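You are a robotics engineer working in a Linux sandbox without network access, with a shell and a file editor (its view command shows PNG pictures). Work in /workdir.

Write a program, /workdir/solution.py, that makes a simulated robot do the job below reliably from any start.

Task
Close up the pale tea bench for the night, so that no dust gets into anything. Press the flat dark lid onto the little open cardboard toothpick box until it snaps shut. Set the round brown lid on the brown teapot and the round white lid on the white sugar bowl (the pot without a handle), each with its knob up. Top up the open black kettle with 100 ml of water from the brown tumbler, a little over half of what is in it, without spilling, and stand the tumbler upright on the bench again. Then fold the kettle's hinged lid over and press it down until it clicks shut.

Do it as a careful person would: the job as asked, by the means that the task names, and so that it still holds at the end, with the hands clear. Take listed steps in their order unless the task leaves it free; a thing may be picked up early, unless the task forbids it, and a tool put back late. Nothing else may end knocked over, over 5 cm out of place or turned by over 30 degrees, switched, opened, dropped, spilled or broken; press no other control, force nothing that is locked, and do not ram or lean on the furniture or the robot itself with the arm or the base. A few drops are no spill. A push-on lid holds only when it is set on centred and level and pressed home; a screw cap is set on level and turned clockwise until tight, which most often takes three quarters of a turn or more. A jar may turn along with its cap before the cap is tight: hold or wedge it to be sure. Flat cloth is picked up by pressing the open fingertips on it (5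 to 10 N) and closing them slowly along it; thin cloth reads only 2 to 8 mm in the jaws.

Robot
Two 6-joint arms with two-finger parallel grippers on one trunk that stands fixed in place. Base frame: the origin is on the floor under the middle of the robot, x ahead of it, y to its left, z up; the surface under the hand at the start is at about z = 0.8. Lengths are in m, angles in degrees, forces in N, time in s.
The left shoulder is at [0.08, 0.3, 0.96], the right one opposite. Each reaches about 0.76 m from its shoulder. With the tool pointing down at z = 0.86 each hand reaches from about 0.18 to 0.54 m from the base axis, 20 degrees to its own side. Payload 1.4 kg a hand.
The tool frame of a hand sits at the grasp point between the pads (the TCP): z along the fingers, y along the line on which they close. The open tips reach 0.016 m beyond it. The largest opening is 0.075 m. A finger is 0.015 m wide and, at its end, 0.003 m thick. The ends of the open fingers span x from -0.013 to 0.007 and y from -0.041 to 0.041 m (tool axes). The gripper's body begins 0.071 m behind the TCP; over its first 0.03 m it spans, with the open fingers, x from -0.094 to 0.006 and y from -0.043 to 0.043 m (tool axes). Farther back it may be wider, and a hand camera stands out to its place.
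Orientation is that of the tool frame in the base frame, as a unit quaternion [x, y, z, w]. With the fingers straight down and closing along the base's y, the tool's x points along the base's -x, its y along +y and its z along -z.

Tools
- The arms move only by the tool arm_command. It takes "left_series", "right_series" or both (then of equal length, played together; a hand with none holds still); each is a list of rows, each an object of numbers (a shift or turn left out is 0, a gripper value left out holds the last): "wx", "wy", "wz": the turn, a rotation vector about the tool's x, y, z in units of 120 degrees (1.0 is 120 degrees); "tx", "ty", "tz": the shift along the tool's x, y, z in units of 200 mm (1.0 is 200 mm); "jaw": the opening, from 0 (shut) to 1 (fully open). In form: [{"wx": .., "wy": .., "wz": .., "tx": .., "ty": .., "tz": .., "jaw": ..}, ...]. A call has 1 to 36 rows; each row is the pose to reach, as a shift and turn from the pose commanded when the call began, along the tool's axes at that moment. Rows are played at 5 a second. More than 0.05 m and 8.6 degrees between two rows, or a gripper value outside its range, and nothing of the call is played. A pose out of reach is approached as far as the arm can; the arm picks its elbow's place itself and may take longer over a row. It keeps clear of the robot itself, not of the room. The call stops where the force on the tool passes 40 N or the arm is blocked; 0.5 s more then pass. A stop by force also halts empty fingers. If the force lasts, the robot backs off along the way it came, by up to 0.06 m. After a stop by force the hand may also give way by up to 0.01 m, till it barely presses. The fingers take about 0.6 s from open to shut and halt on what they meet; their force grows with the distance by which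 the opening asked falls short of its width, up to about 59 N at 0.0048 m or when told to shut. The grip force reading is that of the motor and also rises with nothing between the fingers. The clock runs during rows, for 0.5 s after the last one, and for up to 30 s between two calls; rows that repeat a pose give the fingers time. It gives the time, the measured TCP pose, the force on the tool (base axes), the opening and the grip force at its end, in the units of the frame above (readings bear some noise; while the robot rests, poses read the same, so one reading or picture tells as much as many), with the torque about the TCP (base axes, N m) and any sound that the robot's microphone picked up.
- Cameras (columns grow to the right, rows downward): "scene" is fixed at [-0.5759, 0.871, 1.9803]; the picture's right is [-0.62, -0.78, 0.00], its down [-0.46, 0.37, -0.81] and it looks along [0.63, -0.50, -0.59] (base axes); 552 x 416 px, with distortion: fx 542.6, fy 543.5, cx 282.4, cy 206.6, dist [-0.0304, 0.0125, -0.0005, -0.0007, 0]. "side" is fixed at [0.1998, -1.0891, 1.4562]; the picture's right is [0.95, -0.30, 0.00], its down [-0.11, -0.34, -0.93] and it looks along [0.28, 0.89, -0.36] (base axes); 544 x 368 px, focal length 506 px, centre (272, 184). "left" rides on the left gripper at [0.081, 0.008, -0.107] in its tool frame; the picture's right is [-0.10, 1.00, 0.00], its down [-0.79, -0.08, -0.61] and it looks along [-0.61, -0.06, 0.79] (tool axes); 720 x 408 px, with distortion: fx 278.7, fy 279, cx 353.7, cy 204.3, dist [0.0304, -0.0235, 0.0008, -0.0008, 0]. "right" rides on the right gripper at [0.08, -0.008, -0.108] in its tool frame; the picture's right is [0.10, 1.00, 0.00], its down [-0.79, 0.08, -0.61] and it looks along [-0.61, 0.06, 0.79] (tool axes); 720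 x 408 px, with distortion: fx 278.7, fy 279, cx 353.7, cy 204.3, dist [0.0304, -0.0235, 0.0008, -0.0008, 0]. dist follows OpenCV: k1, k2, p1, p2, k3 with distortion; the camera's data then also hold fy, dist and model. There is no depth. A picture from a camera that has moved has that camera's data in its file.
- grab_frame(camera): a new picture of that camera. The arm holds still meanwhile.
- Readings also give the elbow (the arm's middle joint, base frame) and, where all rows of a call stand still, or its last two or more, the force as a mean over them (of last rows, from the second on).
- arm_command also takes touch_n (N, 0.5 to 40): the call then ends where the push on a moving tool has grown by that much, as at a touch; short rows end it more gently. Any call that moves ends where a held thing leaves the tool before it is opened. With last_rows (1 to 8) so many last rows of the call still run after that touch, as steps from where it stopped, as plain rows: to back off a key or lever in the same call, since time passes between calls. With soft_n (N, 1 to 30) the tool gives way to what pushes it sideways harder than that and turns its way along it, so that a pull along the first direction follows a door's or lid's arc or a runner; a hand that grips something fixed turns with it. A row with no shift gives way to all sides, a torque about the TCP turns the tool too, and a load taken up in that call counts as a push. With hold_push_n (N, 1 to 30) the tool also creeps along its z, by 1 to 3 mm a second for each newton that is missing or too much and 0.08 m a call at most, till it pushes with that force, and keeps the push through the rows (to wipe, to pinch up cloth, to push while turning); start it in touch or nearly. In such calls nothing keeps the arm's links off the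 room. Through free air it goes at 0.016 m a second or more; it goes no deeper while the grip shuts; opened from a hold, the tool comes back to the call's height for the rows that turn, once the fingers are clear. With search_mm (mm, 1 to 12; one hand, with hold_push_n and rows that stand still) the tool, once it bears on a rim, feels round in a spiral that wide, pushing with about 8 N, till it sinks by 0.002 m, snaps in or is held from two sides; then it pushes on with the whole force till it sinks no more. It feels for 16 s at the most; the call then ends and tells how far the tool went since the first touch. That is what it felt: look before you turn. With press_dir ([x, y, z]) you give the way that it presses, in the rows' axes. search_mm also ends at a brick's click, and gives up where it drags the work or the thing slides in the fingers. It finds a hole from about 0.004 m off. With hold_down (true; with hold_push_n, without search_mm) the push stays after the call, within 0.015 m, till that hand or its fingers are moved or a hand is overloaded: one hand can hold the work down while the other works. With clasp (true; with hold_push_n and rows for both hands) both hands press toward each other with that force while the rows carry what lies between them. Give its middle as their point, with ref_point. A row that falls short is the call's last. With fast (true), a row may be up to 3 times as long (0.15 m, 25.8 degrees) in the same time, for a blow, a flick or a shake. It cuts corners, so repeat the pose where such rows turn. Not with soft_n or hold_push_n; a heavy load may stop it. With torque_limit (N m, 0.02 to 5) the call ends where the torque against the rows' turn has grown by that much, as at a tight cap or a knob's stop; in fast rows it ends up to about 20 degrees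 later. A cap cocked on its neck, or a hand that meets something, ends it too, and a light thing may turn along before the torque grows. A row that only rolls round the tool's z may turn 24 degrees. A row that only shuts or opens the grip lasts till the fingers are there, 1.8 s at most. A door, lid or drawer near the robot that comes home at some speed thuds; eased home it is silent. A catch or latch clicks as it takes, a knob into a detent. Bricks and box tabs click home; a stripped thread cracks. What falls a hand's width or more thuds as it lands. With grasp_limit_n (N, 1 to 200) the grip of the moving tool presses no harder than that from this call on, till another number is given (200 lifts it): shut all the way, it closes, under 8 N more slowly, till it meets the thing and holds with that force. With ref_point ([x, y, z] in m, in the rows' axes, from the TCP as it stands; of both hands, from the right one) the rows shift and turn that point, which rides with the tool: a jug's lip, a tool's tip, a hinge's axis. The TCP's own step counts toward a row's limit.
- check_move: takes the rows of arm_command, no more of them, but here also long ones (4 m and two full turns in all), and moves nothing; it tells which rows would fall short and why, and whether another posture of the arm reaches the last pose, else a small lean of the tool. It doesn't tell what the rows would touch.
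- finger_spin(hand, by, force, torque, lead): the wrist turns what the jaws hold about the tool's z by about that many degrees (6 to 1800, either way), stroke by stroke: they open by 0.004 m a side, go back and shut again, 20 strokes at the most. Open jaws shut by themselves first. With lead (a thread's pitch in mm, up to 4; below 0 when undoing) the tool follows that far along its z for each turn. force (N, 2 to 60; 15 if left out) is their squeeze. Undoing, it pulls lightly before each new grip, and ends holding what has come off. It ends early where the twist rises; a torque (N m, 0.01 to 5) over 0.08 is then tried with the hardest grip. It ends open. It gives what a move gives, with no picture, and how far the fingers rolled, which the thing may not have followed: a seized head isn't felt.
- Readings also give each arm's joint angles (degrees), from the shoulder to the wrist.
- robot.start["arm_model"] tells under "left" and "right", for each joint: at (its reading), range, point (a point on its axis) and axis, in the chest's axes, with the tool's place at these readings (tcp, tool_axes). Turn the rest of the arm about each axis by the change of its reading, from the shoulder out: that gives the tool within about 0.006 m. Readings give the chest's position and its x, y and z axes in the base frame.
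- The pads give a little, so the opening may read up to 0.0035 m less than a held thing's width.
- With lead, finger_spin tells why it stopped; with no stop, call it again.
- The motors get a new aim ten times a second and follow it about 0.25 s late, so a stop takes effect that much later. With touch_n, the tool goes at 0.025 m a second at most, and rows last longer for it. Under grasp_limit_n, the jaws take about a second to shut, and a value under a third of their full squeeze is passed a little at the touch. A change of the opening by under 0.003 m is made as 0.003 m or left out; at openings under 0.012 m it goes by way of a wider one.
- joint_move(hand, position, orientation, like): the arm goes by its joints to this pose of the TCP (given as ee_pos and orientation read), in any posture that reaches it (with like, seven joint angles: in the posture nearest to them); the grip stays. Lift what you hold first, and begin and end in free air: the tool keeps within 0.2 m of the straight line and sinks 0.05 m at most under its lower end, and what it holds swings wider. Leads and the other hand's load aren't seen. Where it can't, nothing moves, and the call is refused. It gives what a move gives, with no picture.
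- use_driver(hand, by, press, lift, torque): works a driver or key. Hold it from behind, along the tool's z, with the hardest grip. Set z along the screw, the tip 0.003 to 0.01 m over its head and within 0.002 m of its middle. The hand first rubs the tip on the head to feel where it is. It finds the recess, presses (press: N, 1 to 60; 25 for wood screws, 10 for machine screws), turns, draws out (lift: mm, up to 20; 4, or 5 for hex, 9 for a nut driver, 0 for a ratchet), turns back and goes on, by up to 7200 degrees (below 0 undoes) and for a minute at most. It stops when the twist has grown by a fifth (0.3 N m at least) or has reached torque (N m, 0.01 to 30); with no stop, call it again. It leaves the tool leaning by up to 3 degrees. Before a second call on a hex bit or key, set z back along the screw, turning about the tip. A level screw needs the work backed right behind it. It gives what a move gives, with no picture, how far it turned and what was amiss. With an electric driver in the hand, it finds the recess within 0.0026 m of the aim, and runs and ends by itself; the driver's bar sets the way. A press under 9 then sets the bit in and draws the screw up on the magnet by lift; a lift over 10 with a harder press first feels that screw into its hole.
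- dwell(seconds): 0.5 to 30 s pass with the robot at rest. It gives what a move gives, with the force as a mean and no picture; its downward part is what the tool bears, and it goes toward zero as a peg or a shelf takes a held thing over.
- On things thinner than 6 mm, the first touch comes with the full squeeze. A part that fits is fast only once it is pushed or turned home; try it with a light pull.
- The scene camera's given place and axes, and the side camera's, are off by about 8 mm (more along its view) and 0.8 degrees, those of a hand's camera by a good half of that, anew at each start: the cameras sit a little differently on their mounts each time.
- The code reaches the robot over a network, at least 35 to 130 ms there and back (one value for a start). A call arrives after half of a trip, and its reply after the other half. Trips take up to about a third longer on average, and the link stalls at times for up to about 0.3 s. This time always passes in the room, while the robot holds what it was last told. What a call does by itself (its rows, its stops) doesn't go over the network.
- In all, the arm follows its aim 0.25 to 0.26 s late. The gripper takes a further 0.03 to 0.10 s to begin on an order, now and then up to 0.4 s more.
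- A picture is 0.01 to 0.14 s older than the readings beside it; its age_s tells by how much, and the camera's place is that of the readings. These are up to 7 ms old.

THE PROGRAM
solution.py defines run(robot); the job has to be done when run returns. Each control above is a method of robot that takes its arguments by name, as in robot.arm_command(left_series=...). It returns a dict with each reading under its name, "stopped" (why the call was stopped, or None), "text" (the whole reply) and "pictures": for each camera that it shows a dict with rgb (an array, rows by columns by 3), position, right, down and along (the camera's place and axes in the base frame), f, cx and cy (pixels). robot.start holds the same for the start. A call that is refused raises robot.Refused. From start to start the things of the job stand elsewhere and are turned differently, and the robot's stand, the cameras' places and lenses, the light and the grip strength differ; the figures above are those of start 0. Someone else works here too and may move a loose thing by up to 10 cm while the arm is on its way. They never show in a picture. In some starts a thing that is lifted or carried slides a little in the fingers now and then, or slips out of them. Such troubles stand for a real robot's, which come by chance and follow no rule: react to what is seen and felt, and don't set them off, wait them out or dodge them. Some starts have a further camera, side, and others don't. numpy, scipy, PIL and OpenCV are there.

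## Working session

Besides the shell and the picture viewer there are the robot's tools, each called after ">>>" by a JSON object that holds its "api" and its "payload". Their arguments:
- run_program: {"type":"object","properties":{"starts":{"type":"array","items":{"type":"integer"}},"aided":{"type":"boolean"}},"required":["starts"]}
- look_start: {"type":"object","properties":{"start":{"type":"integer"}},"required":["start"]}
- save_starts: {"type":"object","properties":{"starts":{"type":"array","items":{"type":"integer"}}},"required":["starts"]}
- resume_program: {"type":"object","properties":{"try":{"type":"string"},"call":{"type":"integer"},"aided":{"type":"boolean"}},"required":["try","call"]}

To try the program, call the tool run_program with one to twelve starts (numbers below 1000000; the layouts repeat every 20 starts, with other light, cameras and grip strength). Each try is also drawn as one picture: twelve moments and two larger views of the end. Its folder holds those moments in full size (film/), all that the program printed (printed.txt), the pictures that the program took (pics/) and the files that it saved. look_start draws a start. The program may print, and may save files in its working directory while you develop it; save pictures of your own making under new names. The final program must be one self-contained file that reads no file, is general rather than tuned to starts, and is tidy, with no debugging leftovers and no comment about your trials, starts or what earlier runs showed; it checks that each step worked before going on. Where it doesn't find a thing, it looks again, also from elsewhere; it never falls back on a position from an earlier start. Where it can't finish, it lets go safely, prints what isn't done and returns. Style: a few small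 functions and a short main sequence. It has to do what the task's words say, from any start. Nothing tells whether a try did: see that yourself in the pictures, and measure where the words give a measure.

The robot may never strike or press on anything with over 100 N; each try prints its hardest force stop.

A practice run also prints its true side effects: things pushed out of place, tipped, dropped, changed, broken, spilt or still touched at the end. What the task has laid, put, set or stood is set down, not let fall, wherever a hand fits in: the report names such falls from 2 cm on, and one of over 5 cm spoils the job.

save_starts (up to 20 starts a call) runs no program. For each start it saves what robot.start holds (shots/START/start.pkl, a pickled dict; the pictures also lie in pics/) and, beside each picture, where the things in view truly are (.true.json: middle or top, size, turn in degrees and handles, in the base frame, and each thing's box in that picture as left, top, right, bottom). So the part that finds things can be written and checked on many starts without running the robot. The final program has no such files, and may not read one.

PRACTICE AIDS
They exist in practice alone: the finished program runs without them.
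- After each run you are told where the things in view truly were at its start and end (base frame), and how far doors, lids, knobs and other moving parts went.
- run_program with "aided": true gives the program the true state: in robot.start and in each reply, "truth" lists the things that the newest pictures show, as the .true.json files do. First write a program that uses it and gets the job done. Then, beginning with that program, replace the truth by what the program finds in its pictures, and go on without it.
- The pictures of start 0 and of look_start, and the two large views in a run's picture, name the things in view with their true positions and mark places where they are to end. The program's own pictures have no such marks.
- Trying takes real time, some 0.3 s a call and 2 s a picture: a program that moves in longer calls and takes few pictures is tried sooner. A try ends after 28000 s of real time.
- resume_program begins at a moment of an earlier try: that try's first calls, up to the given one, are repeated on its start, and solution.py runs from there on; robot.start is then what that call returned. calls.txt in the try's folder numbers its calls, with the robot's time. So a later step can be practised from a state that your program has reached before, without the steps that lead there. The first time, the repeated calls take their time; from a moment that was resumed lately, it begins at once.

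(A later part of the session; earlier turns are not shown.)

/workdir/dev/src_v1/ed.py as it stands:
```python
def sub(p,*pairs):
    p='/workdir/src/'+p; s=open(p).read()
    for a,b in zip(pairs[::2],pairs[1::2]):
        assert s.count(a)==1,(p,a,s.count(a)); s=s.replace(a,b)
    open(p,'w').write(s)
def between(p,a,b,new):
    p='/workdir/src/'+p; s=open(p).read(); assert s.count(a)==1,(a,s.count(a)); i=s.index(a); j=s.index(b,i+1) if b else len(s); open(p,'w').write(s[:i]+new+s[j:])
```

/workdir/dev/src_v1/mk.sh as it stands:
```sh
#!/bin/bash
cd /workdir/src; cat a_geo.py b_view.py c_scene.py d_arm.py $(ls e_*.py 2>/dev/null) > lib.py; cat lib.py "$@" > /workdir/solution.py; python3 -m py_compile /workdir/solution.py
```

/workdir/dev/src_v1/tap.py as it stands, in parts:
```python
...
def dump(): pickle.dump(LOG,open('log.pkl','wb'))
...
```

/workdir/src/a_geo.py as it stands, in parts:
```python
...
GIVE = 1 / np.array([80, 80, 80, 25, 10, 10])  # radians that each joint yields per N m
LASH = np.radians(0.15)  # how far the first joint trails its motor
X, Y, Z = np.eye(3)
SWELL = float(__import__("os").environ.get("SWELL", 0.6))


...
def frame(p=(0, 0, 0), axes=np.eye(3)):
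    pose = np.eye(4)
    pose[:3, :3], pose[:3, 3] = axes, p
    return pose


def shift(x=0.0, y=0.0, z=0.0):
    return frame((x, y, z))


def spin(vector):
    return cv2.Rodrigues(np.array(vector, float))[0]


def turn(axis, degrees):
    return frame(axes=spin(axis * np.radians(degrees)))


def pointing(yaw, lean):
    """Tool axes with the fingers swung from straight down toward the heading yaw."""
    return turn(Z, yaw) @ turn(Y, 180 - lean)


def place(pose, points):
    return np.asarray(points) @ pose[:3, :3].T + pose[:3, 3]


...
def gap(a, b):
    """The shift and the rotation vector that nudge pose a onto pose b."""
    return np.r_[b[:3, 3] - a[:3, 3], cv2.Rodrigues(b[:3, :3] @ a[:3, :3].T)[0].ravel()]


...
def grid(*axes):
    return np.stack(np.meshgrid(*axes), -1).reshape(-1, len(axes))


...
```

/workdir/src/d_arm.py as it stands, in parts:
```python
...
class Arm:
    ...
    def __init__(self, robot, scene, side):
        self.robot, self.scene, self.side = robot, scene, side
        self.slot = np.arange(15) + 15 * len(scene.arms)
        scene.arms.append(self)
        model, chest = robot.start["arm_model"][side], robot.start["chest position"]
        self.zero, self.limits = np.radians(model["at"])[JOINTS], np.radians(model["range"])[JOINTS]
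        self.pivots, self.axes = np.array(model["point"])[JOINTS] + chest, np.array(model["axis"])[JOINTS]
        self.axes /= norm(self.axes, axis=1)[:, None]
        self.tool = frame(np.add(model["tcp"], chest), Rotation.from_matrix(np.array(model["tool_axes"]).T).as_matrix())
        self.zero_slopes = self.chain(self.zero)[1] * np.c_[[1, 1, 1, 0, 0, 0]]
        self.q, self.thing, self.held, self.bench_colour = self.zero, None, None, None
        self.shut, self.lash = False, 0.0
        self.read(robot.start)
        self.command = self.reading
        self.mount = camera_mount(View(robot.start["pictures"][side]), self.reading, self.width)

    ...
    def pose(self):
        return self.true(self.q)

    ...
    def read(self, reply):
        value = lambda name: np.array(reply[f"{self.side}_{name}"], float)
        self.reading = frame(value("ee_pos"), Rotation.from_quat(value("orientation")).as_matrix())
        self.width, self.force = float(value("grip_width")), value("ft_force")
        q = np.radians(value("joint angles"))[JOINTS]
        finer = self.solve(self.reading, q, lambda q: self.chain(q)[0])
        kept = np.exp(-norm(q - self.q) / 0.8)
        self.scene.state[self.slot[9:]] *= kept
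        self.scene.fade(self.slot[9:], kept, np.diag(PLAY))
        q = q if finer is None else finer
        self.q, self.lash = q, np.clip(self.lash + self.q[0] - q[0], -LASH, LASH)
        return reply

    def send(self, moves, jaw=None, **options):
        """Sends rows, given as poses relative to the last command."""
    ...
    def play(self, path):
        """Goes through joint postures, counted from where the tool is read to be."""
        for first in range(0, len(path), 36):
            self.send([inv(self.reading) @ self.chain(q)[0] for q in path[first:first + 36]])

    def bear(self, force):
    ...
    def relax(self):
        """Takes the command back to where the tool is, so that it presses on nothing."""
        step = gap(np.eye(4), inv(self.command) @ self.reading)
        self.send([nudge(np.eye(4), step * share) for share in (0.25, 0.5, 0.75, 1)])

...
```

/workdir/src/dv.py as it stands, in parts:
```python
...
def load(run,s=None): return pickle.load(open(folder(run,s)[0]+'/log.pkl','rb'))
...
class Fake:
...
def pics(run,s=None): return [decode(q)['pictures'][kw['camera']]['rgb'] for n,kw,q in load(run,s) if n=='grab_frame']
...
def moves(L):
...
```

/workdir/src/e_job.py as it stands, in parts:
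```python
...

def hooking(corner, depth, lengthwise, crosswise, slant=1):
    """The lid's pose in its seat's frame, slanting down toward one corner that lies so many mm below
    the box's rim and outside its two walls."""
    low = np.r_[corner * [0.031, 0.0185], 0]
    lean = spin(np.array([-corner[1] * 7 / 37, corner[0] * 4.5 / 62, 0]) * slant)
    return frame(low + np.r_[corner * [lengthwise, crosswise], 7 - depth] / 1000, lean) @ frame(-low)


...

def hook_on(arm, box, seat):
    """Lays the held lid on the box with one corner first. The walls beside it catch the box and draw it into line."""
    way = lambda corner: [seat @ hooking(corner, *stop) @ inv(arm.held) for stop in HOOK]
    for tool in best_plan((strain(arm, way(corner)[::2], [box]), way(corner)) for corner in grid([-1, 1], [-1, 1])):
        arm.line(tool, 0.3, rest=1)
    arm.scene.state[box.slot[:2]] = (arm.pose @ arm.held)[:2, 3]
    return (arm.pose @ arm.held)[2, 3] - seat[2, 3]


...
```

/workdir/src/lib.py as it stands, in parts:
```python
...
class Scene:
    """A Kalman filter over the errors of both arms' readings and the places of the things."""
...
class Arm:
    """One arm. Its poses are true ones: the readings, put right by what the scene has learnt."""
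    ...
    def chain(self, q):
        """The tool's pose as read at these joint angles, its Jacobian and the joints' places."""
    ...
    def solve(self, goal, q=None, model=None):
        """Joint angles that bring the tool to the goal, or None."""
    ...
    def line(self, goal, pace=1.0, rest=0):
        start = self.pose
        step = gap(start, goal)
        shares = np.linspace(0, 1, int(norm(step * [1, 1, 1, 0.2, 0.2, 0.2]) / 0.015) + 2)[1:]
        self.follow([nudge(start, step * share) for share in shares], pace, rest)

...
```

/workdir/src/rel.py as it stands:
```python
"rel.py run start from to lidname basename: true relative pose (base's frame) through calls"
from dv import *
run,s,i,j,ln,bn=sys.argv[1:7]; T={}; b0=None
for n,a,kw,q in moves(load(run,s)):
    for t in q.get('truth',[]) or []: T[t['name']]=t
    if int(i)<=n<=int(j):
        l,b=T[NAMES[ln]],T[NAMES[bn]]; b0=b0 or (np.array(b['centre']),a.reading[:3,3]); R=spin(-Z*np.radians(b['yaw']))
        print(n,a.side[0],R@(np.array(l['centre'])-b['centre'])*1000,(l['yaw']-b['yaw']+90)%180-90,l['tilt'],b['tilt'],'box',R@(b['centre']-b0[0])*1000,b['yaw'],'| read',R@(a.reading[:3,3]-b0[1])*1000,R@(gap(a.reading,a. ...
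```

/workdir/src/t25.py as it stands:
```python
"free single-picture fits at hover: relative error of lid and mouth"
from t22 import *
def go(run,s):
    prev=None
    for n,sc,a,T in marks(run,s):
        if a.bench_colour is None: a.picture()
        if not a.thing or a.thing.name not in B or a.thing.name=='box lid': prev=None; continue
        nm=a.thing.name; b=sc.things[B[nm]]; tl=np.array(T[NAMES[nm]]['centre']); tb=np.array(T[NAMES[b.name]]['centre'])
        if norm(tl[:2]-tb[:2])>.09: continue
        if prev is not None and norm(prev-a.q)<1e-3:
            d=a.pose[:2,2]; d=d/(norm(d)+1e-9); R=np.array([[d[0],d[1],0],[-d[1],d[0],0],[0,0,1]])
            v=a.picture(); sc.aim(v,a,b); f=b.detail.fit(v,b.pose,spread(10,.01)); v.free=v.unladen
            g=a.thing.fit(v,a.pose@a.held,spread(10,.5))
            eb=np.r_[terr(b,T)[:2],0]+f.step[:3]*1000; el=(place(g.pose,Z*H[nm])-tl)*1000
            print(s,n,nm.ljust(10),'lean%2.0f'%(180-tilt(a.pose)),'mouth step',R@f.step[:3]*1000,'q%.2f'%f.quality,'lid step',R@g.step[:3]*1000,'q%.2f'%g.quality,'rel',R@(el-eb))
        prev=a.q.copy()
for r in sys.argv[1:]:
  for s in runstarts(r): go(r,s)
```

View /workdir/view/a.png

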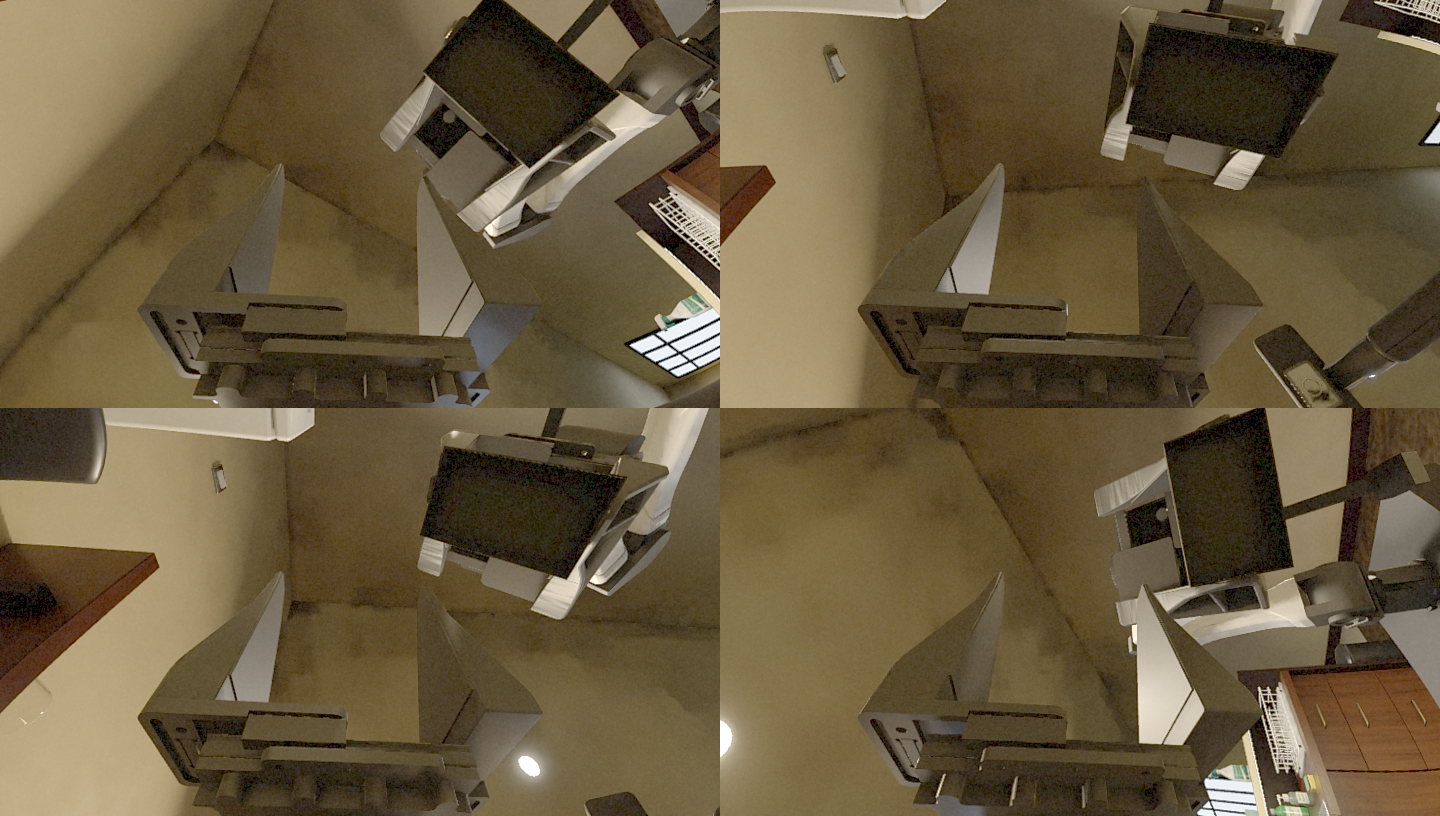

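```bash
cd /workdir/src; python3 - <<'EOF'
from dv import *
P=pics(27,7)
a=P[-3][10:175,395:630].astype(np.float32); a=cv2.GaussianBlur(a,(0,0),.8); a=np.clip(a/14,0,1)**.7*255
cv2.imwrite('/workdir/view/a.png',cv2.resize(a.astype(np.uint8),None,fx=4,fy=4,interpolation=cv2.INTER_CUBIC)[...,::-1])
EOF
```

```text
(no output)
```

View /workdir/view/a.png

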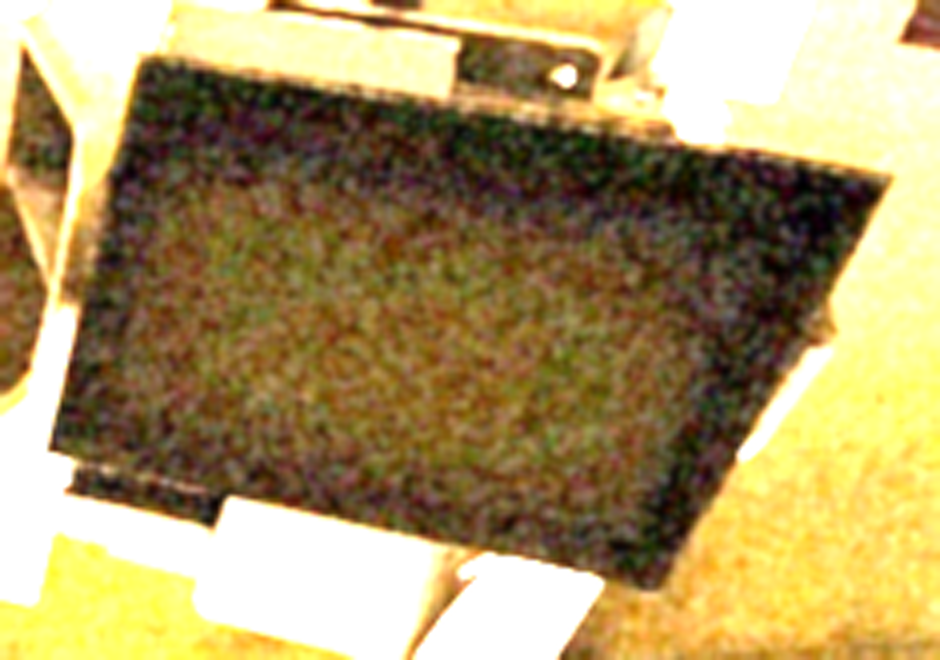

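```bash
cd /workdir/src; export OMP_NUM_THREADS=1; head -3 t23.py t24.py t25.py t27.py t28.py | cut -c1-200; cat > t33.py <<'EOF'
"per-joint slack at reversals"
from dv import *
R=[]
for run,s in [(24,4),(24,5),(24,6),(24,3),(26,7),(26,5),(26,2),(25,4),(25,5)]:
    last={}
    for n,a,kw,q in moves(load(run,s)):
        qc=a.solve(a.command,a.q,lambda q:a.chain(q)[0])
        if qc is None or q['stopped']: last.pop(a.side,None); continue
        cur=(a.q.copy(),qc)
        if a.side in last: R.append((run*100+s,a.side=='left',n,len(kw[a.side+'_series']),*np.degrees(np.r_[cur[0],cur[0]-last[a.side][0],qc-a.q,last[a.side][1]-last[a.side][0],qc-last[a.side][1]]),*a.force))
        last[a.side]=cur
pickle.dump(np.array(R),open('S.pkl','wb')); print(len(R))
EOF
python3 t33.py; python3 - <<'EOF'
import pickle,numpy as np,cv2
R=pickle.load(open('/workdir/src/S.pkl','rb'))
im=np.full((660,1320,3),255,np.uint8)
cols=[(255,0,0),(0,160,0),(0,0,255),(0,160,200),(200,0,200),(0,0,0),(200,160,0),(120,120,120),(100,50,0)]
for j in range(6):
    ox,oy=220+440*(j%3),165+330*(j//3)
    cv2.line(im,(ox-210,oy),(ox+210,oy),(200,200,200));cv2.line(im,(ox,oy-160),(ox,oy+160),(200,200,200))
    sc=90 if j<3 else 60
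    for k in(-1,1): cv2.line(im,(ox-210,oy+k*sc),(ox+210,oy+k*sc),(230,230,230))
    for r in R:
        d=r[10+j]; x=np.sign(d)*np.log10(1+abs(d)/.03)*62
        cv2.circle(im,(int(ox+x),int(oy-np.clip(r[16+j]*sc,-160,160))),1,cols[sorted(set(R[:,0])).index(r[0])],-1)
cv2.imwrite('/workdir/view/a.png',im)
EOF
```

```text
==> t23.py <==
"backlash look: tangential error vs J1 motion, while a lid is held over its base"
from mv import *
def go(run,s):

==> t24.py <==
"fit backlash per joint from consecutive small moves with a held thing"
from mv import *
H={'box lid':.004,'teapot lid':.0162,'sugar lid':.018,'tumbler':.065}; S={'box lid':.013,'teapot lid':.087,'sugar lid':.058,'tumbler':-.005}

==> t25.py <==
"free single-picture fits at hover: relative error of lid and mouth"
from t22 import *
def go(run,s):

==> t27.py <==
from dv import *
def campose(p): return frame(p['position'],Rotation.from_matrix(np.array([p['right'],p['down'],p['along']]).T).as_matrix())
tot=0

==> t28.py <==
"calibrate the lids' effective radii from hover pictures"
from t22 import *
D=[]
1487
```

View /workdir/view/a.png

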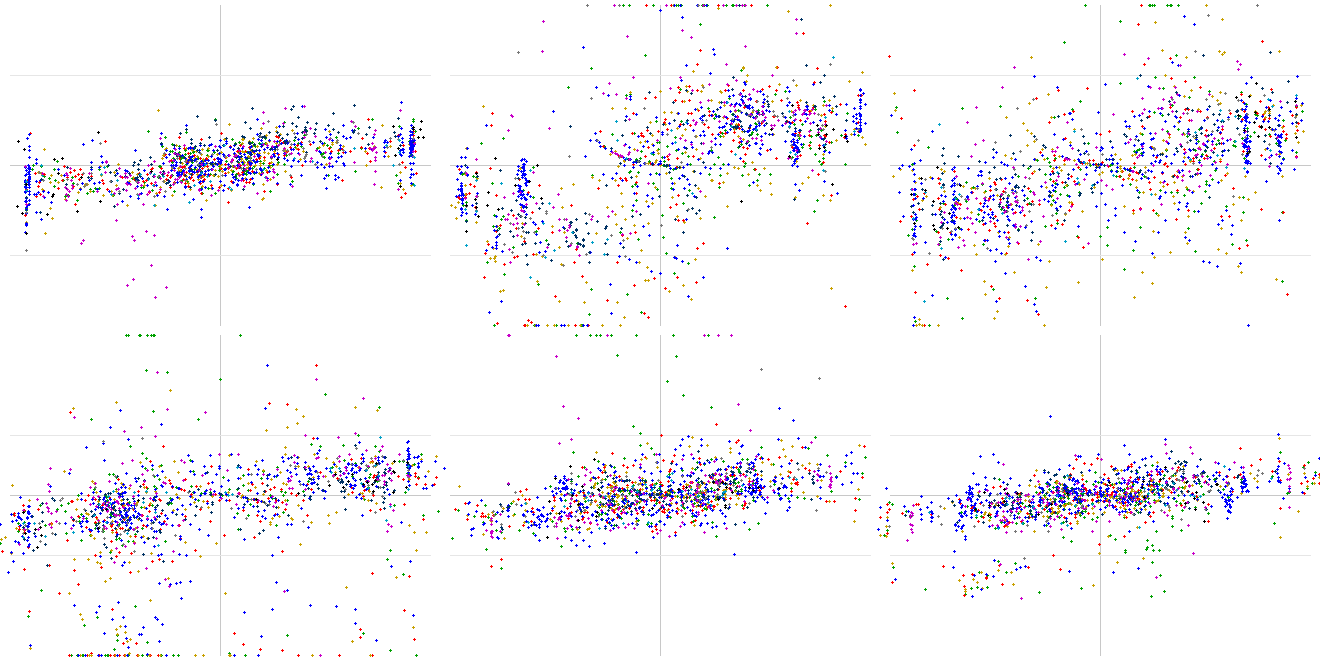

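```bash
cd /workdir/src; export OMP_NUM_THREADS=1; cat > t34.py <<'EOF'
from dv import *
R=pickle.load(open('S.pkl','rb')); np.set_printoptions(precision=2)
q,dq,sl,sl0,dc=[R[:,4+6*k:10+6*k] for k in range(5)]
L=load(24,4); a=Arm(Fake(L[0][2]),Scene(),'left')
J=np.array([a.chain(np.radians(x))[1][:3] for x in q])
v=np.einsum('nij,nj->ni',J,np.radians(dc))*1000; slk=np.einsum('nij,nj->ni',J,np.radians(sl))*1000; slk0=np.einsum('nij,nj->ni',J,np.radians(sl0))*1000
free=(np.abs(sl)<1.3).all(1)&(np.abs(sl0)<1.3).all(1)&(R[:,3]!=4)&(np.abs(sl[:,3])<.9)
small=free&(norm(v,axis=1)<15)&(norm(v,axis=1)>1.5)
def tcp(e,m): t=np.einsum('nij,nj->ni',J[m],np.radians(e[m]))*1000; return np.sqrt((t**2).mean(0)),np.median(np.abs(t),0)
print(small.sum(),'now',np.sqrt(((dq-dc)[small]**2).mean(0)),tcp(dq-dc,small))
E=np.zeros_like(dq)
for j in range(6):
    best=min((np.abs(np.clip(sl0[:,j]+dc[:,j],b-f,b+f)-sl[:,j])[small].mean(),b,f) for b in np.arange(-.4,.4,.025) for f in np.arange(0,.9,.025))
    print(j,np.array(best)); _,b,f=best; E[:,j]=np.clip(sl0[:,j]+dc[:,j],b-f,b+f)-sl[:,j]
print('play',np.sqrt((E[small]**2).mean(0)),tcp(E,small))
# same direction continuing
for j in (0,1,2,3):
    m=small&(np.abs(dc[:,j])>.15)&(np.sign(dc[:,j])==np.sign(sl0[:,j]))&(np.abs(sl0[:,j])>.25*(1+(j in(1,2)))/1.5); r=small&(np.abs(dc[:,j])>.15)&(np.sign(dc[:,j])==-np.sign(sl0[:,j]))
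    print(j,'cont',m.sum(),np.sqrt(((dq-dc)[m,j]**2).mean()).round(2),np.sqrt((E[m,j]**2).mean()).round(2),'rev',r.sum(),np.sqrt(((dq-dc)[r,j]**2).mean()).round(2),np.sqrt((E[r,j]**2).mean()).round(2))
for r in R[(R[:,0]==2605)&(R[:,2]>=60)&(R[:,2]<=68)|(R[:,0]==2602)&(R[:,2]>=50)&(R[:,2]<=58)|(R[:,0]==2607)&(R[:,2]>=212)&(R[:,2]<=218)]: print(int(r[2]),int(r[3]),'dc',r[28:32],'dq',r[10:14],'slack',r[16:20])
EOF
python3 t34.py
```

```text
421 now [0.11 0.33 0.36 0.38 0.18 0.19] (array([1.36, 0.98, 2.69]), array([0.8 , 0.54, 1.14]))
0 [0.08 0.05 0.23]
1 [ 0.14 -0.07  0.68]
2 [ 0.2  -0.05  0.38]
3 [0.22 0.   0.33]
4 [ 0.11 -0.02  0.33]
5 [ 0.11 -0.02  0.28]
play [0.11 0.19 0.29 0.28 0.16 0.16] (array([1.27, 0.96, 1.97]), array([0.7 , 0.51, 0.74]))
0 cont 112 0.13 0.14 rev 38 0.23 0.13
1 cont 229 0.23 0.23 rev 73 0.58 0.13
2 cont 154 0.31 0.31 rev 108 0.49 0.31
3 cont 210 0.37 0.29 rev 89 0.51 0.29
213 12 dc [ -9.34  -5.55  21.91 -22.15] dq [ -8.8   -5.71  21.38 -21.87] slack [-0.22 -0.55  0.3  -0.29]
214 4 dc [ 1.09  1.44  0.85 -2.45] dq [ 0.41  0.49  0.78 -2.54] slack [ 0.46  0.4   0.37 -0.21]
215 4 dc [ 2.28  1.9   0.34 -1.5 ] dq [ 2.38  1.59  0.84 -1.72] slack [ 0.36  0.71 -0.13  0.02]
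216 2 dc [ 0.73  0.86 -0.22 -0.85] dq [ 0.73  1.03 -0.03 -0.25] slack [ 0.37  0.54 -0.31 -0.59]
217 3 dc [ 0.75  0.4  -0.07 -1.49] dq [ 0.7   0.71 -0.37 -1.38] slack [ 0.42  0.23 -0.02 -0.7 ]
218 2 dc [ 0.63  0.11  0.39 -0.78] dq [ 0.52  0.11  0.05 -0.48] slack [ 0.53  0.24  0.32 -0.99]
63 12 dc [ -6.03  18.55 -18.3    7.73] dq [ -5.84  16.76 -16.92   6.91] slack [-0.22  1.11 -0.98  0.42]
64 5 dc [ 0.11 -0.75  4.95 -3.33] dq [ 0.    0.17  4.31 -3.04] slack [-0.12  0.19 -0.35  0.13]
65 3 dc [ 0.56 -2.34  4.54 -2.9 ] dq [ 0.29 -1.03  3.58 -2.21] slack [ 0.16 -1.12  0.61 -0.56]
66 3 dc [ 0.83 -2.13  3.33 -2.32] dq [ 0.99 -2.24  3.15 -2.16] slack [ 0.   -1.01  0.79 -0.72]
67 3 dc [ 0.1  -0.61  2.28 -1.62] dq [-0.01 -1.02  2.41 -1.96] slack [ 0.11 -0.6   0.67 -0.38]
68 3 dc [ 0.31 -0.15  1.44 -0.72] dq [ 0.1  -0.84  1.6  -1.42] slack [0.31 0.09 0.52 0.31]
52 12 dc [  4.56  19.86 -21.45  12.7 ] dq [  4.39  19.16 -20.27  11.79] slack [ 0.18  1.19 -1.52  0.96]
53 4 dc [-0.74 -1.44  4.7  -2.84] dq [-0.4   0.07  3.21 -1.84] slack [-0.16 -0.32 -0.03 -0.03]
54 4 dc [-1.35 -2.8   5.16 -3.46] dq [-1.34 -2.08  4.59 -3.15] slack [-0.17 -1.03  0.54 -0.34]
55 2 dc [-0.49 -1.39  2.71 -1.81] dq [-0.55 -1.47  2.76 -1.91] slack [-0.11 -0.95  0.49 -0.24]
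56 3 dc [-0.36 -0.55  1.89 -1.24] dq [-0.37 -0.75  2.28 -1.54] slack [-0.1  -0.75  0.1   0.07]
57 2 dc [-0.32 -0.25  1.01 -0.66] dq [-0.31 -0.18  0.75 -0.48] slack [-0.11 -0.82  0.35 -0.12]
58 2 dc [-0.23 -0.37  1.01 -0.66] dq [-0.21 -0.34  1.   -0.42] slack [-0.13 -0.86  0.37 -0.36]
```

```bash
cd /workdir/src; export OMP_NUM_THREADS=1; python3 rel.py 24 4 45 72 "box lid" box | cut -c1-170; python3 rel.py 24 5 41 49 "box lid" box| cut -c1-170;  python3 rel.py 21 2 38 45 "box lid" box| cut -c1-170
```

```text
45 l [-14.4 -13.9  27. ] 1.0 10 0 box [0. 0. 0.] -134.0 | read [0. 0. 0.] [ 0.7 -0.  -3. ] [-1.6 -0.5  1.9] []
46 l [-9.3 -6.2 25. ] 1.0 10 0 box [0. 0. 0.] -134.0 | read [ 4.7  7.8 -2.2] [ 0.9 -1.7 -4.1] [-1.5 -0.9  1.8] []
47 l [-2.9 -1.4 18. ] 0.0 10 0 box [0. 0. 0.] -134.0 | read [11.  12.9 -9.7] [ 1.6 -1.6 -4.8] [-1.2 -0.8  2.4] []
48 l [-1.4  0.  16. ] 1.0 10 3 box [0.  1.4 1. ] -134.0 | read [ 12.7  16.  -10.3] [ 3.4 -1.6 -7.9] [-0.  -1.6  3.5] []
49 l [-0.   2.8 12. ] 3.0 2 4 box [1.3 5.7 2. ] -136.0 | read [ 15.6  24.  -12.6] [  4.3  -5.7 -13.2] [ 1.2 -3.5  6.2] []
50 l [-0.8  3.5 12. ] 4.0 1 4 box [1.9 6.4 1. ] -137.0 | read [ 14.6  25.5 -12.7] [  5.8 -11.1 -18.2] [ 1.6 -3.3  7.2] []
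51 l [-1.5  2.8 12. ] 4.0 1 4 box [1.8 7.8 1. ] -137.0 | read [ 14.4  25.9 -13. ] [  9.8 -18.7 -26.1] [-0.8  0.   9.9] []
52 l [-0.8  3.5 12. ] 4.0 1 4 box [1.8 7.8 1. ] -137.0 | read [ 14.6  26.4 -14. ] [ 13.7 -26.5 -33. ] [ 2.1 -5.1 12.1] []
53 l [-1.6  4.2 12. ] 5.0 0 4 box [2.4 8.6 1. ] -138.0 | read [ 14.2  27.2 -14.5] [ 18.5 -34.4 -40.2] [ 0.7 -1.7 15.1] []
54 l [-1.6  4.2 12. ] 5.0 1 3 box [1.6 9.3 1. ] -138.0 | read [ 13.9  27.8 -15.6] [ 23.3 -42.8 -46.5] [ 1.7 -2.9 18.3] []
55 l [-2.3  3.4 11. ] 5.0 2 2 box [ 2.3 10.   1. ] -138.0 | read [ 14.5  27.9 -16.2] [ 27.3 -51.  -52.9] [ 0.7 -0.6 21.6] []
56 l [-1.6  4.2 11. ] 5.0 2 2 box [ 2.3 10.   1. ] -138.0 | read [ 14.8  27.  -18.3] [ 31.6 -58.5 -57.5] [ 0.8 -3.3 24.2] []
57 l [-1.6  4.2 12. ] 5.0 2 2 box [ 2.3 10.   0. ] -138.0 | read [ 17.1  24.8 -22.9] [ 34.  -64.8 -59.3] [ 0.4 -3.1 25. ] []
58 l [-2.3  3.4 12. ] 5.0 3 1 box [ 3.  10.8  0. ] -138.0 | read [ 17.8  24.4 -23.5] [ 37.9 -73.  -64.6] [ 1.9 -2.4 26.9] []
59 l [-1.6  4.2 11. ] 5.0 3 2 box [ 3.2 10.7  1. ] -137.0 | read [ 14.8  30.7 -14.8] [ 3.4 -6.6 -8.7] [-2.2 -0.3  2.5] []
60 l [-0.6  2.1 13. ] 1.0 5 4 box [8.6 3.9 2. ] -133.0 | read [ 22.5  21.6 -10.8] [-2.8  1.8  7.2] [-0.2 -0.2 -1.9] []
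61 l [ 2.2  2.1 19. ] 1.0 2 18 box [ -1.  -14.8  66. ] -134.0 | read [14.   1.7 59.2] [-0.8  0.8  6.6] [-0.9  3.8 -1.1] []
63 l [ 5.  2. 24.] 1.0 3 27 box [-4.7 13.5 18. ] -134.0 | read [14.3 30.9 15.3] [ 0.8  0.2 -2.6] [ 1.8 -1.6  1.4] []
64 l [ 0.   1.4 13. ] 1.0 3 5 box [ 0.5 14.1  3. ] -133.0 | read [ 15.6  30.8 -10.7] [ 1.6 -1.4 -6.2] [ 1.6 -3.2  2.9] []
65 l [-0.6  2.2 11. ] 0.0 3 1 box [ 2.1 12.6  0. ] -132.0 | read [ 16.7  29.1 -15.5] [  4.2  -7.2 -10.5] [-1.1  0.1  4.4] []
66 l [-0.7  0.7 11. ] 0.0 3 1 box [ 2.2 14.   0. ] -132.0 | read [ 16.7  29.1 -16. ] [  7.5 -14.7 -18.8] [-0.5  0.7  7.2] []
67 l [ 0.   1.4 11. ] 1.0 3 1 box [ 1.9 14.1  0. ] -133.0 | read [ 15.9  29.3 -16.8] [ 11.6 -22.3 -26.5] [ 2.3 -3.3 10. ] []
68 l [ 0.   1.4 11. ] 1.0 3 1 box [ 1.9 14.1  0. ] -133.0 | read [ 16.1  29.5 -17.3] [ 15.1 -30.5 -34.1] [-0.3 -1.5 12.7] []
69 l [-1.3  1.5  8. ] 1.0 4 1 box [ 2.9 14.7  0. ] -132.0 | read [ 16.7  29.1 -20.9] [ 18.1 -39.1 -38.4] [ 0.1 -3.  14.6] []
70 l [-0.6  2.2  8. ] 0.0 3 0 box [ 1.5 14.8 -1. ] -132.0 | read [ 15.3  28.9 -22.4] [ 23.2 -47.5 -44.4] [ 1.  -1.3 16.5] ['heard: snap']
71 l [0.1 1.4 7. ] 0.0 3 1 box [ 0.8 15.5  0. ] -132.0 | read [ 14.7  31.1 -20.2] [ 0.7 -2.2 -2.2] [ 2.7 -3.5  2.8] []
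72 l [0.1 1.4 7. ] 0.0 3 1 box [ 0.8 15.5  0. ] -132.0 | read [ 14.1  31.1 -20. ] [ 0.6 -0.  -0.2] [ 0.   0.1 -0.1] []
41 l [ 6.2  9.3 22. ] -1.0 10 0 box [0. 0. 0.] 134.0 | read [0. 0. 0.] [-3.  -0.6 -2. ] [3.6 1.3 1.2] []
42 l [ 1.3  4.3 15. ] -2.0 10 0 box [0. 0. 0.] 134.0 | read [-5.1 -4.8 -7.1] [-4.5 -1.6 -1.5] [4.6 0.7 0.4] []
43 l [-0.8  3.5 13. ] -1.0 11 3 box [-5.6 -3.   1. ] 133.0 | read [-12.   -8.9  -8.3] [-2.  -1.6 -2.9] [5.  0.5 1.1] []
44 l [ 0.  0. 12.] 0.0 1 8 box [-8.3 -4.5  2. ] 133.0 | read [-15.5 -14.8  -7.5] [ 1.   0.7 -9.8] [4.8 1.8 2.3] []
45 l [ 0.  0. 11.] 0.0 1 7 box [-8.3 -4.5  2. ] 133.0 | read [-15.5 -14.4  -8. ] [  3.9   2.7 -16.1] [6.7 1.9 4.9] []
46 l [ 0.  0. 11.] 0.0 1 7 box [-8.3 -4.5  2. ] 133.0 | read [-15.3 -14.2  -8.4] [  9.5   3.9 -24.6] [-0.  -0.8  8.4] []
47 l [ 0.  0. 11.] 0.0 1 7 box [-8.3 -4.5  2. ] 133.0 | read [-15.1 -14.3  -8.9] [ 15.3   5.5 -32.8] [-1.   0.2 10.9] []
48 l [0. 0. 7.] 0.0 1 0 box [-7.7 -3.8 -1. ] 133.0 | read [-13.9 -14.1 -15.8] [ 20.3   6.7 -34.4] [-0.8 -0.3 12.4] ['heard: snap']
49 l [0. 0. 6.] 0.0 1 0 box [-7.7 -3.8  0. ] 133.0 | read [-14.9 -14.3 -14.1] [ 1.   0.2 -1.7] [0.9 0.4 0.3] []
38 l [ 9.   8.2 23. ] 0.0 10 0 box [0. 0. 0.] 57.0 | read [0. 0. 0.] [-0.9 -3.3 -2.4] [-0.6  5.   0. ] []
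39 l [ 2.5  1.6 15. ] 0.0 10 0 box [0. 0. 0.] 57.0 | read [-6.2 -6.5 -7.7] [-1.3 -4.  -2.7] [-0.5  4.2  0.3] []
40 l [ 2.2  0.3 13. ] 0.0 10 3 box [-2.  -2.5  1. ] 57.0 | read [ -9.4 -10.4  -9.1] [-1.4 -3.7 -4.6] [0.7 4.6 1.4] []
41 l [ 1.1 -1.7 10. ] 0.0 1 6 box [-5.1 -6.9  3. ] 57.0 | read [-13.6 -18.3  -9.8] [  0.1   0.6 -11.4] [0.9 0.7 3. ] []
42 l [ 1.9 -1.1 10. ] 0.0 3 4 box [-5.4 -8.3  1. ] 57.0 | read [-13.5 -18.7 -12.4] [  1.4   5.4 -15.4] [0.6 3.1 4.4] []
43 l [ 0.5 -0.8 10. ] 0.0 5 2 box [-4.8 -9.1  0. ] 57.0 | read [-13.2 -19.  -14.2] [  3.2  10.9 -22.1] [-0.2  3.1  6. ] []
44 l [0. 0. 7.] -1.0 3 1 box [-3.6 -9.3  0. ] 58.0 | read [-13.1 -18.1 -17.2] [  5.2  15.6 -27.3] [-0.9 -3.3  9.1] ['heard: snap']
45 l [0. 0. 7.] -1.0 2 1 box [-3.6 -9.3  0. ] 58.0 | read [-13.6 -18.2 -15.8] [ 0.5  0.1 -1.4] [-0.   0.4  1. ] []
```

```bash
cd /workdir/src; export OMP_NUM_THREADS=1; grep -v "survey$" ../runs/026_start5/notes.txt | cut -c1-120 | sed -n 3,40p;  python3 rel.py 26 5 36 63 "box lid" box | cut -c1-60; python3 rel.py 26 7 205 213 "box lid" box | cut -c1-60
```

```text
37 t62 p8 close_on left box lid w36.9 lean15 [-0.8  0.1 -1.  -0.   0.1  0. ]
44 t70 p9 confirm box True [422.9  51.1]
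46 t72 p10 check_hold False [0. 0. 0. 0. 0. 0.]
51 t77 p12 check_hold True [-1.9 -1.2 -2.2 -0.3  6.4 -1. ]
51 t77 p12 inspect
55 t82 p13 confirm box True [423.2  51.4]
57 t83 p14 check_hold False [0. 0. 0. 0. 0. 0.]
60 t85 p15 confirm box True [423.2  51.4]
62 t87 p16 check_hold True [ 0.  -0.   0.  -0.1  0.1  0.2]
71 t101 p16 TRIAL [-1 -1] [-0.8 -1.3 -0.2] -6 -8 20 y-1 t12/0 | -3 -6 17 y-1 t11/1 | -3 -6 17 y 0 t12/1 | -2 -6 17 y 0 t
78 t110 p17 confirm box True [421.2  49. ]
80 t111 p18 check_hold False [0. 0. 0. 0. 0. 0.]
85 t116 p20 check_hold True [ 0.5 -0.  -1.3  0.5  9.2 -0.1]
85 t116 p20 inspect
89 t120 p21 confirm box True [420.7  49. ]
91 t122 p22 check_hold True [ 2.2  0.3  2.4  0.5 -6.9  0.6]
100 t135 p22 TRIAL [1 1] [0.4 1.1 0.1]  6  9 21 y 0 t12/0 |  1  5 19 y 0 t12/0 | -1  2 15 y-1 t12/0 | -1  1 15 y-1 t12/0
106 t142 p23 confirm box True [422.2  48.8]
108 t143 p24 check_hold False [0. 0. 0. 0. 0. 0.]
113 t148 p26 check_hold True [-2.4 -0.2 -2.  -0.3  7.  -0.3]
113 t148 p26 inspect
117 t153 p27 confirm box True [421.9  49.4]
119 t154 p28 check_hold False [0. 0. 0. 0. 0. 0.]
128 t168 p28 TRIAL [ 1 -1] [-0.6 -0.8  0.5]  6 -8 18 y 1 t15/0 |  5 -5 15 y 1 t15/0 |  4 -5 15 y 1 t16/0 |  4 -5 15 y 1 
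131 t173 p28 HANG
36 l [ 85.8 -95.4  -6. ] -44.0 0 0 box [0. 0. 0.] 134.0 | re
37 l [ 86.5 -94.7  -6. ] -44.0 0 0 box [0. 0. 0.] 134.0 | re
38 l [ 86.5 -94.7  -6. ] -44.0 0 0 box [0. 0. 0.] 134.0 | re
39 l [ 90.  -92.5  14. ] -44.0 1 0 box [0. 0. 0.] 134.0 | re
40 l [-7.1 -0.1 98. ] -1.0 1 0 box [0. 0. 0.] 134.0 | read [
41 l [-7.1  2.7 93. ] -1.0 1 0 box [0. 0. 0.] 134.0 | read [
42 l [-4.3  2.8 87. ] -1.0 1 0 box [0. 0. 0.] 134.0 | read [
49 l [142.7   8.1 108. ] 15.0 29 0 box [0. 0. 0.] 134.0 | re
52 l [ 9.3 -4.8 89. ] 0.0 6 0 box [0. 0. 0.] 134.0 | read [-
53 l [ 4.9  0.8 89. ] -1.0 7 0 box [0. 0. 0.] 134.0 | read [
58 l [ 4.9  0.8 89. ] -2.0 7 0 box [0. 0. 0.] 134.0 | read [
63 l [-25.1 -21.7  45. ] -1.0 12 0 box [0. 0. 0.] 134.0 | re
205 l [-0.4 -0.9  8. ] 0.0 1 0 box [0. 0. 0.] -155.0 | read 
206 l [ 0.  0. 16.] 0.0 1 0 box [ 1.5 -4.   0. ] -155.0 | re
207 l [-3.3  7.1 88. ] 0.0 1 0 box [ 1.5 -4.   0. ] -155.0 |
208 l [-2.   7.6 91. ] 2.0 0 0 box [ 1.5 -4.   0. ] -155.0 |
213 l [-21.4 -19.8  43. ] 0.0 11 0 box [ 1.5 -4.   0. ] -155
```

```bash
cd /workdir/src; export OMP_NUM_THREADS=1; cat mv.py t26.py t22.py
```

```text
"mv.py run start i j k... : pictures with overlays of the marks (state before the picture is used) and after"
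from dv import *
def marks(run,s):
    L=load(run,s); r=Fake(L[0][2]); sc=Scene(); arms={x:Arm(r,sc,x) for x in('left','right')}; T={t['name']:t for t in r.start.get('truth',[])}; n=0
    for name,kw,q in L[1:]:
        if name=='mark':
            sc.state=q['state'].copy(); sc.cov=q['cov'].astype(float); n+=1
            for a,qq,w in zip(sc.arms,q['q'],q['w']): a.q=qq; a.width=w; a.thing=None
            for a,l in zip(sc.arms,q.get('lash',[0,0])): a.lash=l
            a=arms[q['side']]; a.thing=q['thing'] and sc.things[q['thing']]; a.held=q['held']
            if q['lid']!=sc.lid_angle: sc.swing_lid(q['lid'])
            for k,(st,su,lo,np_) in q['flags'].items():
                t=sc.things[k]; t.stands,t.sure,t.loose=st,su,lo
                if np_>len(t.parts):
                    l,h={'box':('box lid',.013),'teapot':('teapot lid',.087),'sugar bowl':('sugar lid',.058)}[k]; cover(t,sc.things[l],h)
            yield n,sc,a,T
        else:
            for t in q.get('truth',[]) or []: T[t['name']]=t
            if name=='grab_frame': r.frame=q
def overlay(sc,a,g=.5,knob=False):
    v=a.picture(); im=show(v,sc,[t.detail.solids() for t in sc.standing() if t.detail],gamma=g)
    if a.thing: dots(im,v.project(v.outline([place(a.pose,p) for p in a.load],70)[0]),(255,0,0))
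    return im
if __name__=='__main__':
    run,s=sys.argv[1:3]; want=list(map(int,sys.argv[3:])); ims=[]
    for n,sc,a,T in marks(run,s):
        if n in want:
            im=overlay(sc,a,knob=True); cv2.putText(im,str(n)+a.side[0],(5,20),0,.7,(255,255,0),2); ims.append(im)
        elif a.bench_colour is None: a.picture()
    sheet(ims,2)
"zoom on base mouth: t26.py run:start:pic:thing ..."
from mv import *
ims=[]
for arg in sys.argv[1:]:
    r,s,p,nm=arg.split(':')
    for n,sc,a,T in marks(r,s):
        if a.bench_colour is None: a.picture()
        if n==int(p):
            v=a.picture(); t=sc.things[nm]; d=t.detail or t
            if t is a.thing: t.solids=lambda: [place(a.pose,p) for p in a.load]
            pass; uv=v.project(v.outline(d.solids(),30)[0]); c=uv.mean(0); k=4
            im=(255*(np.clip(v.rgb,0,255)/255.)**.7).astype(np.uint8); M=np.array([[k,0,360-k*c[0]],[0,k,204-k*c[1]]]); im=cv2.warpAffine(im,M,(720,408),flags=cv2.INTER_CUBIC)
            dots(im,uv@M[:,:2].T+M[:,2],(255,0,0)); dots(im,v.project(v.outline(t.solids(),40)[0])@M[:,:2].T+M[:,2],(0,255,0)); cv2.putText(im,arg,(5,20),0,.6,(255,255,0),1); ims.append(im); break
sheet(ims,2)
"t22.py run [starts]: at hover pictures, estimate minus truth of lid relative to base"
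from mv import *
B={'box lid':'box','teapot lid':'teapot','sugar lid':'sugar bowl'}; H={'box lid':.004,'teapot lid':.0162,'sugar lid':.018}; HB={'box':.01,'teapot':.047,'sugar bowl':.032}
def go(run,s):
    prev=None
    for n,sc,a,T in marks(run,s):
        if a.bench_colour is None: a.picture()
        if not a.thing or a.thing.name not in B: prev=None; continue
        nm=a.thing.name; b=sc.things[B[nm]]; tl=np.array(T[NAMES[nm]]['centre']); tb=np.array(T[NAMES[b.name]]['centre'])
        if norm(tl[:2]-tb[:2])>.09: continue
        if prev is not None and norm(prev-a.q)<1e-3:
            d=a.pose[:2,2]; d=d/(norm(d)+1e-9); R=np.array([[d[0],d[1],0],[-d[1],d[0],0],[0,0,1]])
            f=lambda: R@((place(a.pose@a.held,Z*H[nm])-tl)*1000-np.r_[terr(b,T)[:2],0])
            e0=f(); ok=check_hold(a); print(s,n,a.side[0],nm.ljust(10),'lean%2.0f'%(180-tilt(a.pose)),'before',e0,'after',f(),ok)
        prev=a.q.copy()
if __name__=='__main__':
  for s in (sys.argv[2:] or runstarts(sys.argv[1])): go(sys.argv[1],s)
```

```bash
cd /workdir/src; export OMP_NUM_THREADS=1; python3 mv.py 26 5 10 12 16 20
```

```text
(no output)
```

View /workdir/view/a.png

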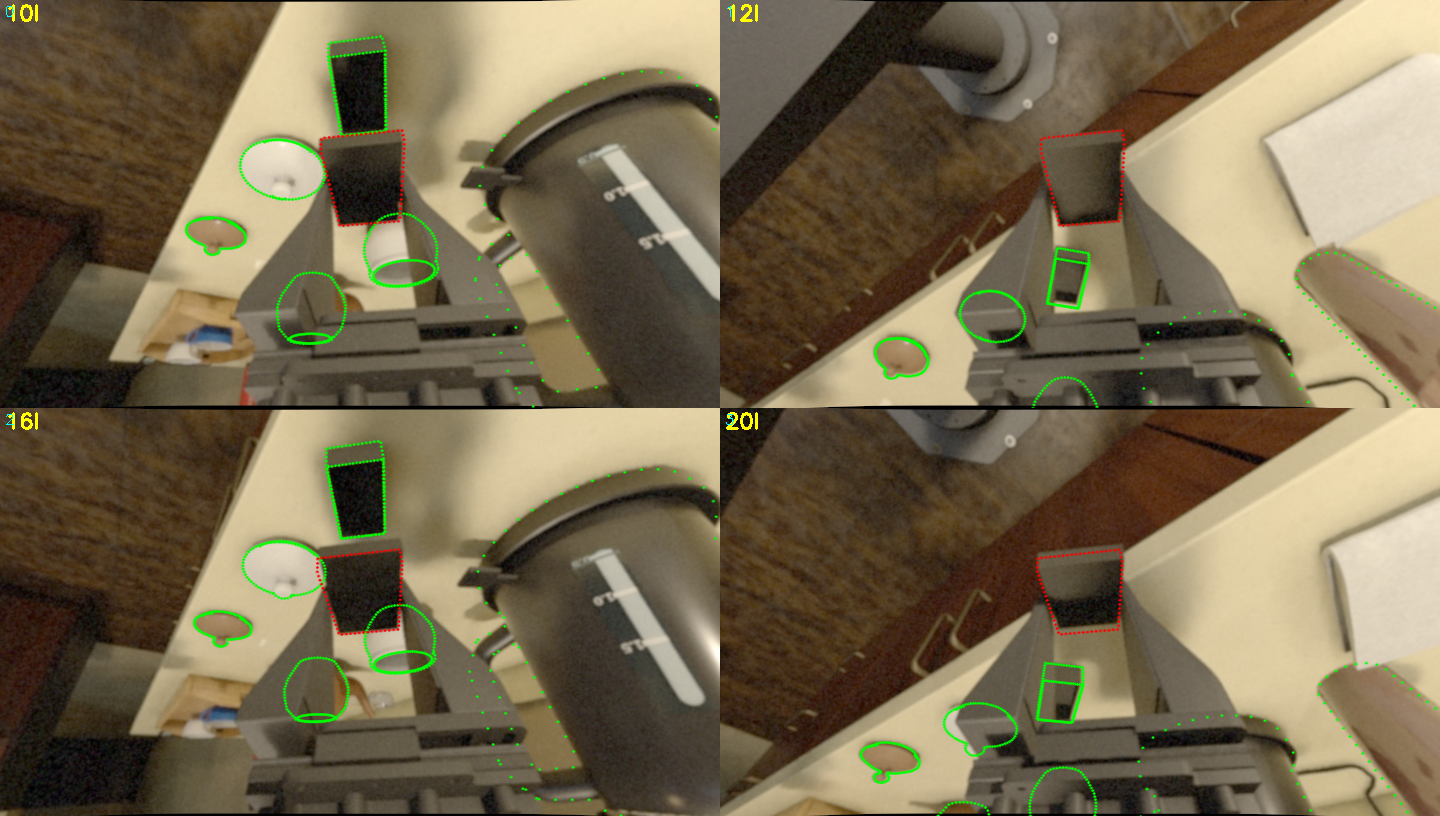

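```bash
cd /workdir/src; export OMP_NUM_THREADS=1; cat > /tmp/p.py <<'EOF'
from ed import *
sub('a_geo.py','LASH = np.radians(0.15)','FRICTION = np.radians([0.2, 0.6, 0.4, 0.3, 0.3, 0.25])  # how far each joint trails its command\nLASH = np.radians(0.15)')
sub('d_arm.py','''        self.shut, self.lash = False, 0.0
''','''        self.shut, self.lash, self.sense = False, 0.0, np.zeros(6)
''','''        self.q, self.lash = q, np.clip(self.lash + self.q[0] - q[0], -LASH, LASH)
''','''        self.q, self.lash = q, np.clip(self.lash + self.q[0] - q[0], -LASH, LASH)
''','''        """Goes through joint postures, counted from where the tool is read to be."""
        for first in range(0, len(path), 36):
            self.send([inv(self.reading) @ self.chain(q)[0] for q in path[first:first + 36]])
''','''        """Goes through joint postures, counted from where the tool is read to be. A joint that turns
        back is driven on by as much as its friction holds it."""
        for first in range(0, len(path), 36):
            postures, before, moves = np.array([self.q, *path[first:first + 36]]), self.sense, []
            for q, step in zip(postures[1:], np.diff(postures, axis=0)):
                self.sense = np.clip(self.sense + step / (FF[1] * FRICTION), -1, 1)
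                moves.append(inv(self.reading) @ self.chain(q + FF[0] * FRICTION * (self.sense - before))[0])
            self.send(moves)
''','''        step = gap(np.eye(4), inv(self.command) @ self.reading)
''','''        step, self.sense = gap(np.eye(4), inv(self.command) @ self.reading), np.zeros(6)
''')
sub('a_geo.py','X, Y, Z = np.eye(3)\n','X, Y, Z = np.eye(3)\nFF = [0.0, 0.3]\n')
between('e_job.py','def hooking(','def hook_on(','''def hooking(corner, depth, out, slant):
    """The lid's pose in its seat's frame, slanting down by so many mm along its length and width toward
    one corner, which lies so many mm below the box's rim and outside its two walls."""
    low = np.r_[corner * [0.031, 0.0185], 0]
    lean = spin(np.array([-corner[1] * slant[1] / 37, corner[0] * slant[0] / 62, 0]))
    return frame(low + np.r_[corner * out, 7 - depth] / 1000, lean) @ frame(-low)


HOOK = [(-20, (26, 20), (7, 9)), (-12, (18, 15), (7, 9)), (-6, (12, 11), (7, 9)), (-1.5, (7, 7.5), (7, 9)), (2.5, (1.5, 4.5), (7, 9)),
        (4, (-3.5, 2), (7, 9)), (4, (-5.5, -1.5), (2, 6)), (5.5, (-7.5, -3), (0, 0))]


''')
EOF
PYTHONPATH=. python3 /tmp/p.py
cat > x9.py <<'EOF'

def _run(robot):
    scene=Scene(); arms=[Arm(robot,scene,s) for s in('left','right')]; a=arms[0]; R=[]
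    for b in arms: b.line(shift(-0.02,0,0.06)@b.pose); b.line(b.home)
    rng=np.random.default_rng(1)
    for k in range(8):
        seat=shift(rng.uniform(.33,.44),rng.uniform(0,.1),.93)@turn(Z,rng.uniform(-60,20)); held=inv(shift(z=.003)@pointing(0,15)@shift(z=-.016)); c=grid([-1,1],[-1,1])[k%4]
        for v,(ff,rest) in enumerate([((0,.3),1),((0,.3),3),((.8,.3),1),((.8,.3),3),((1.1,.3),2)]):
            FF[:]=ff
            a.line(seat@shift(.02,0,.08)@inv(held))
            for i,stop in enumerate(HOOK):
                t=seat@hooking(c,*stop)@inv(held); a.line(t,.3,rest=rest)
                low=np.r_[c*[.031,.0185],0]
                e=(place(inv(seat)@a.pose@held,low)-place(inv(seat)@t@held,low))*1000
                R.append((k,v,i,*(e*[*c,1]),norm(gap(a.pose,t)[3:])*57.3))
    pickle.dump(np.array(R),open('R.pkl','wb'))
EOF
./mk.sh tap.py x9.py
```

```text
(no output)
```

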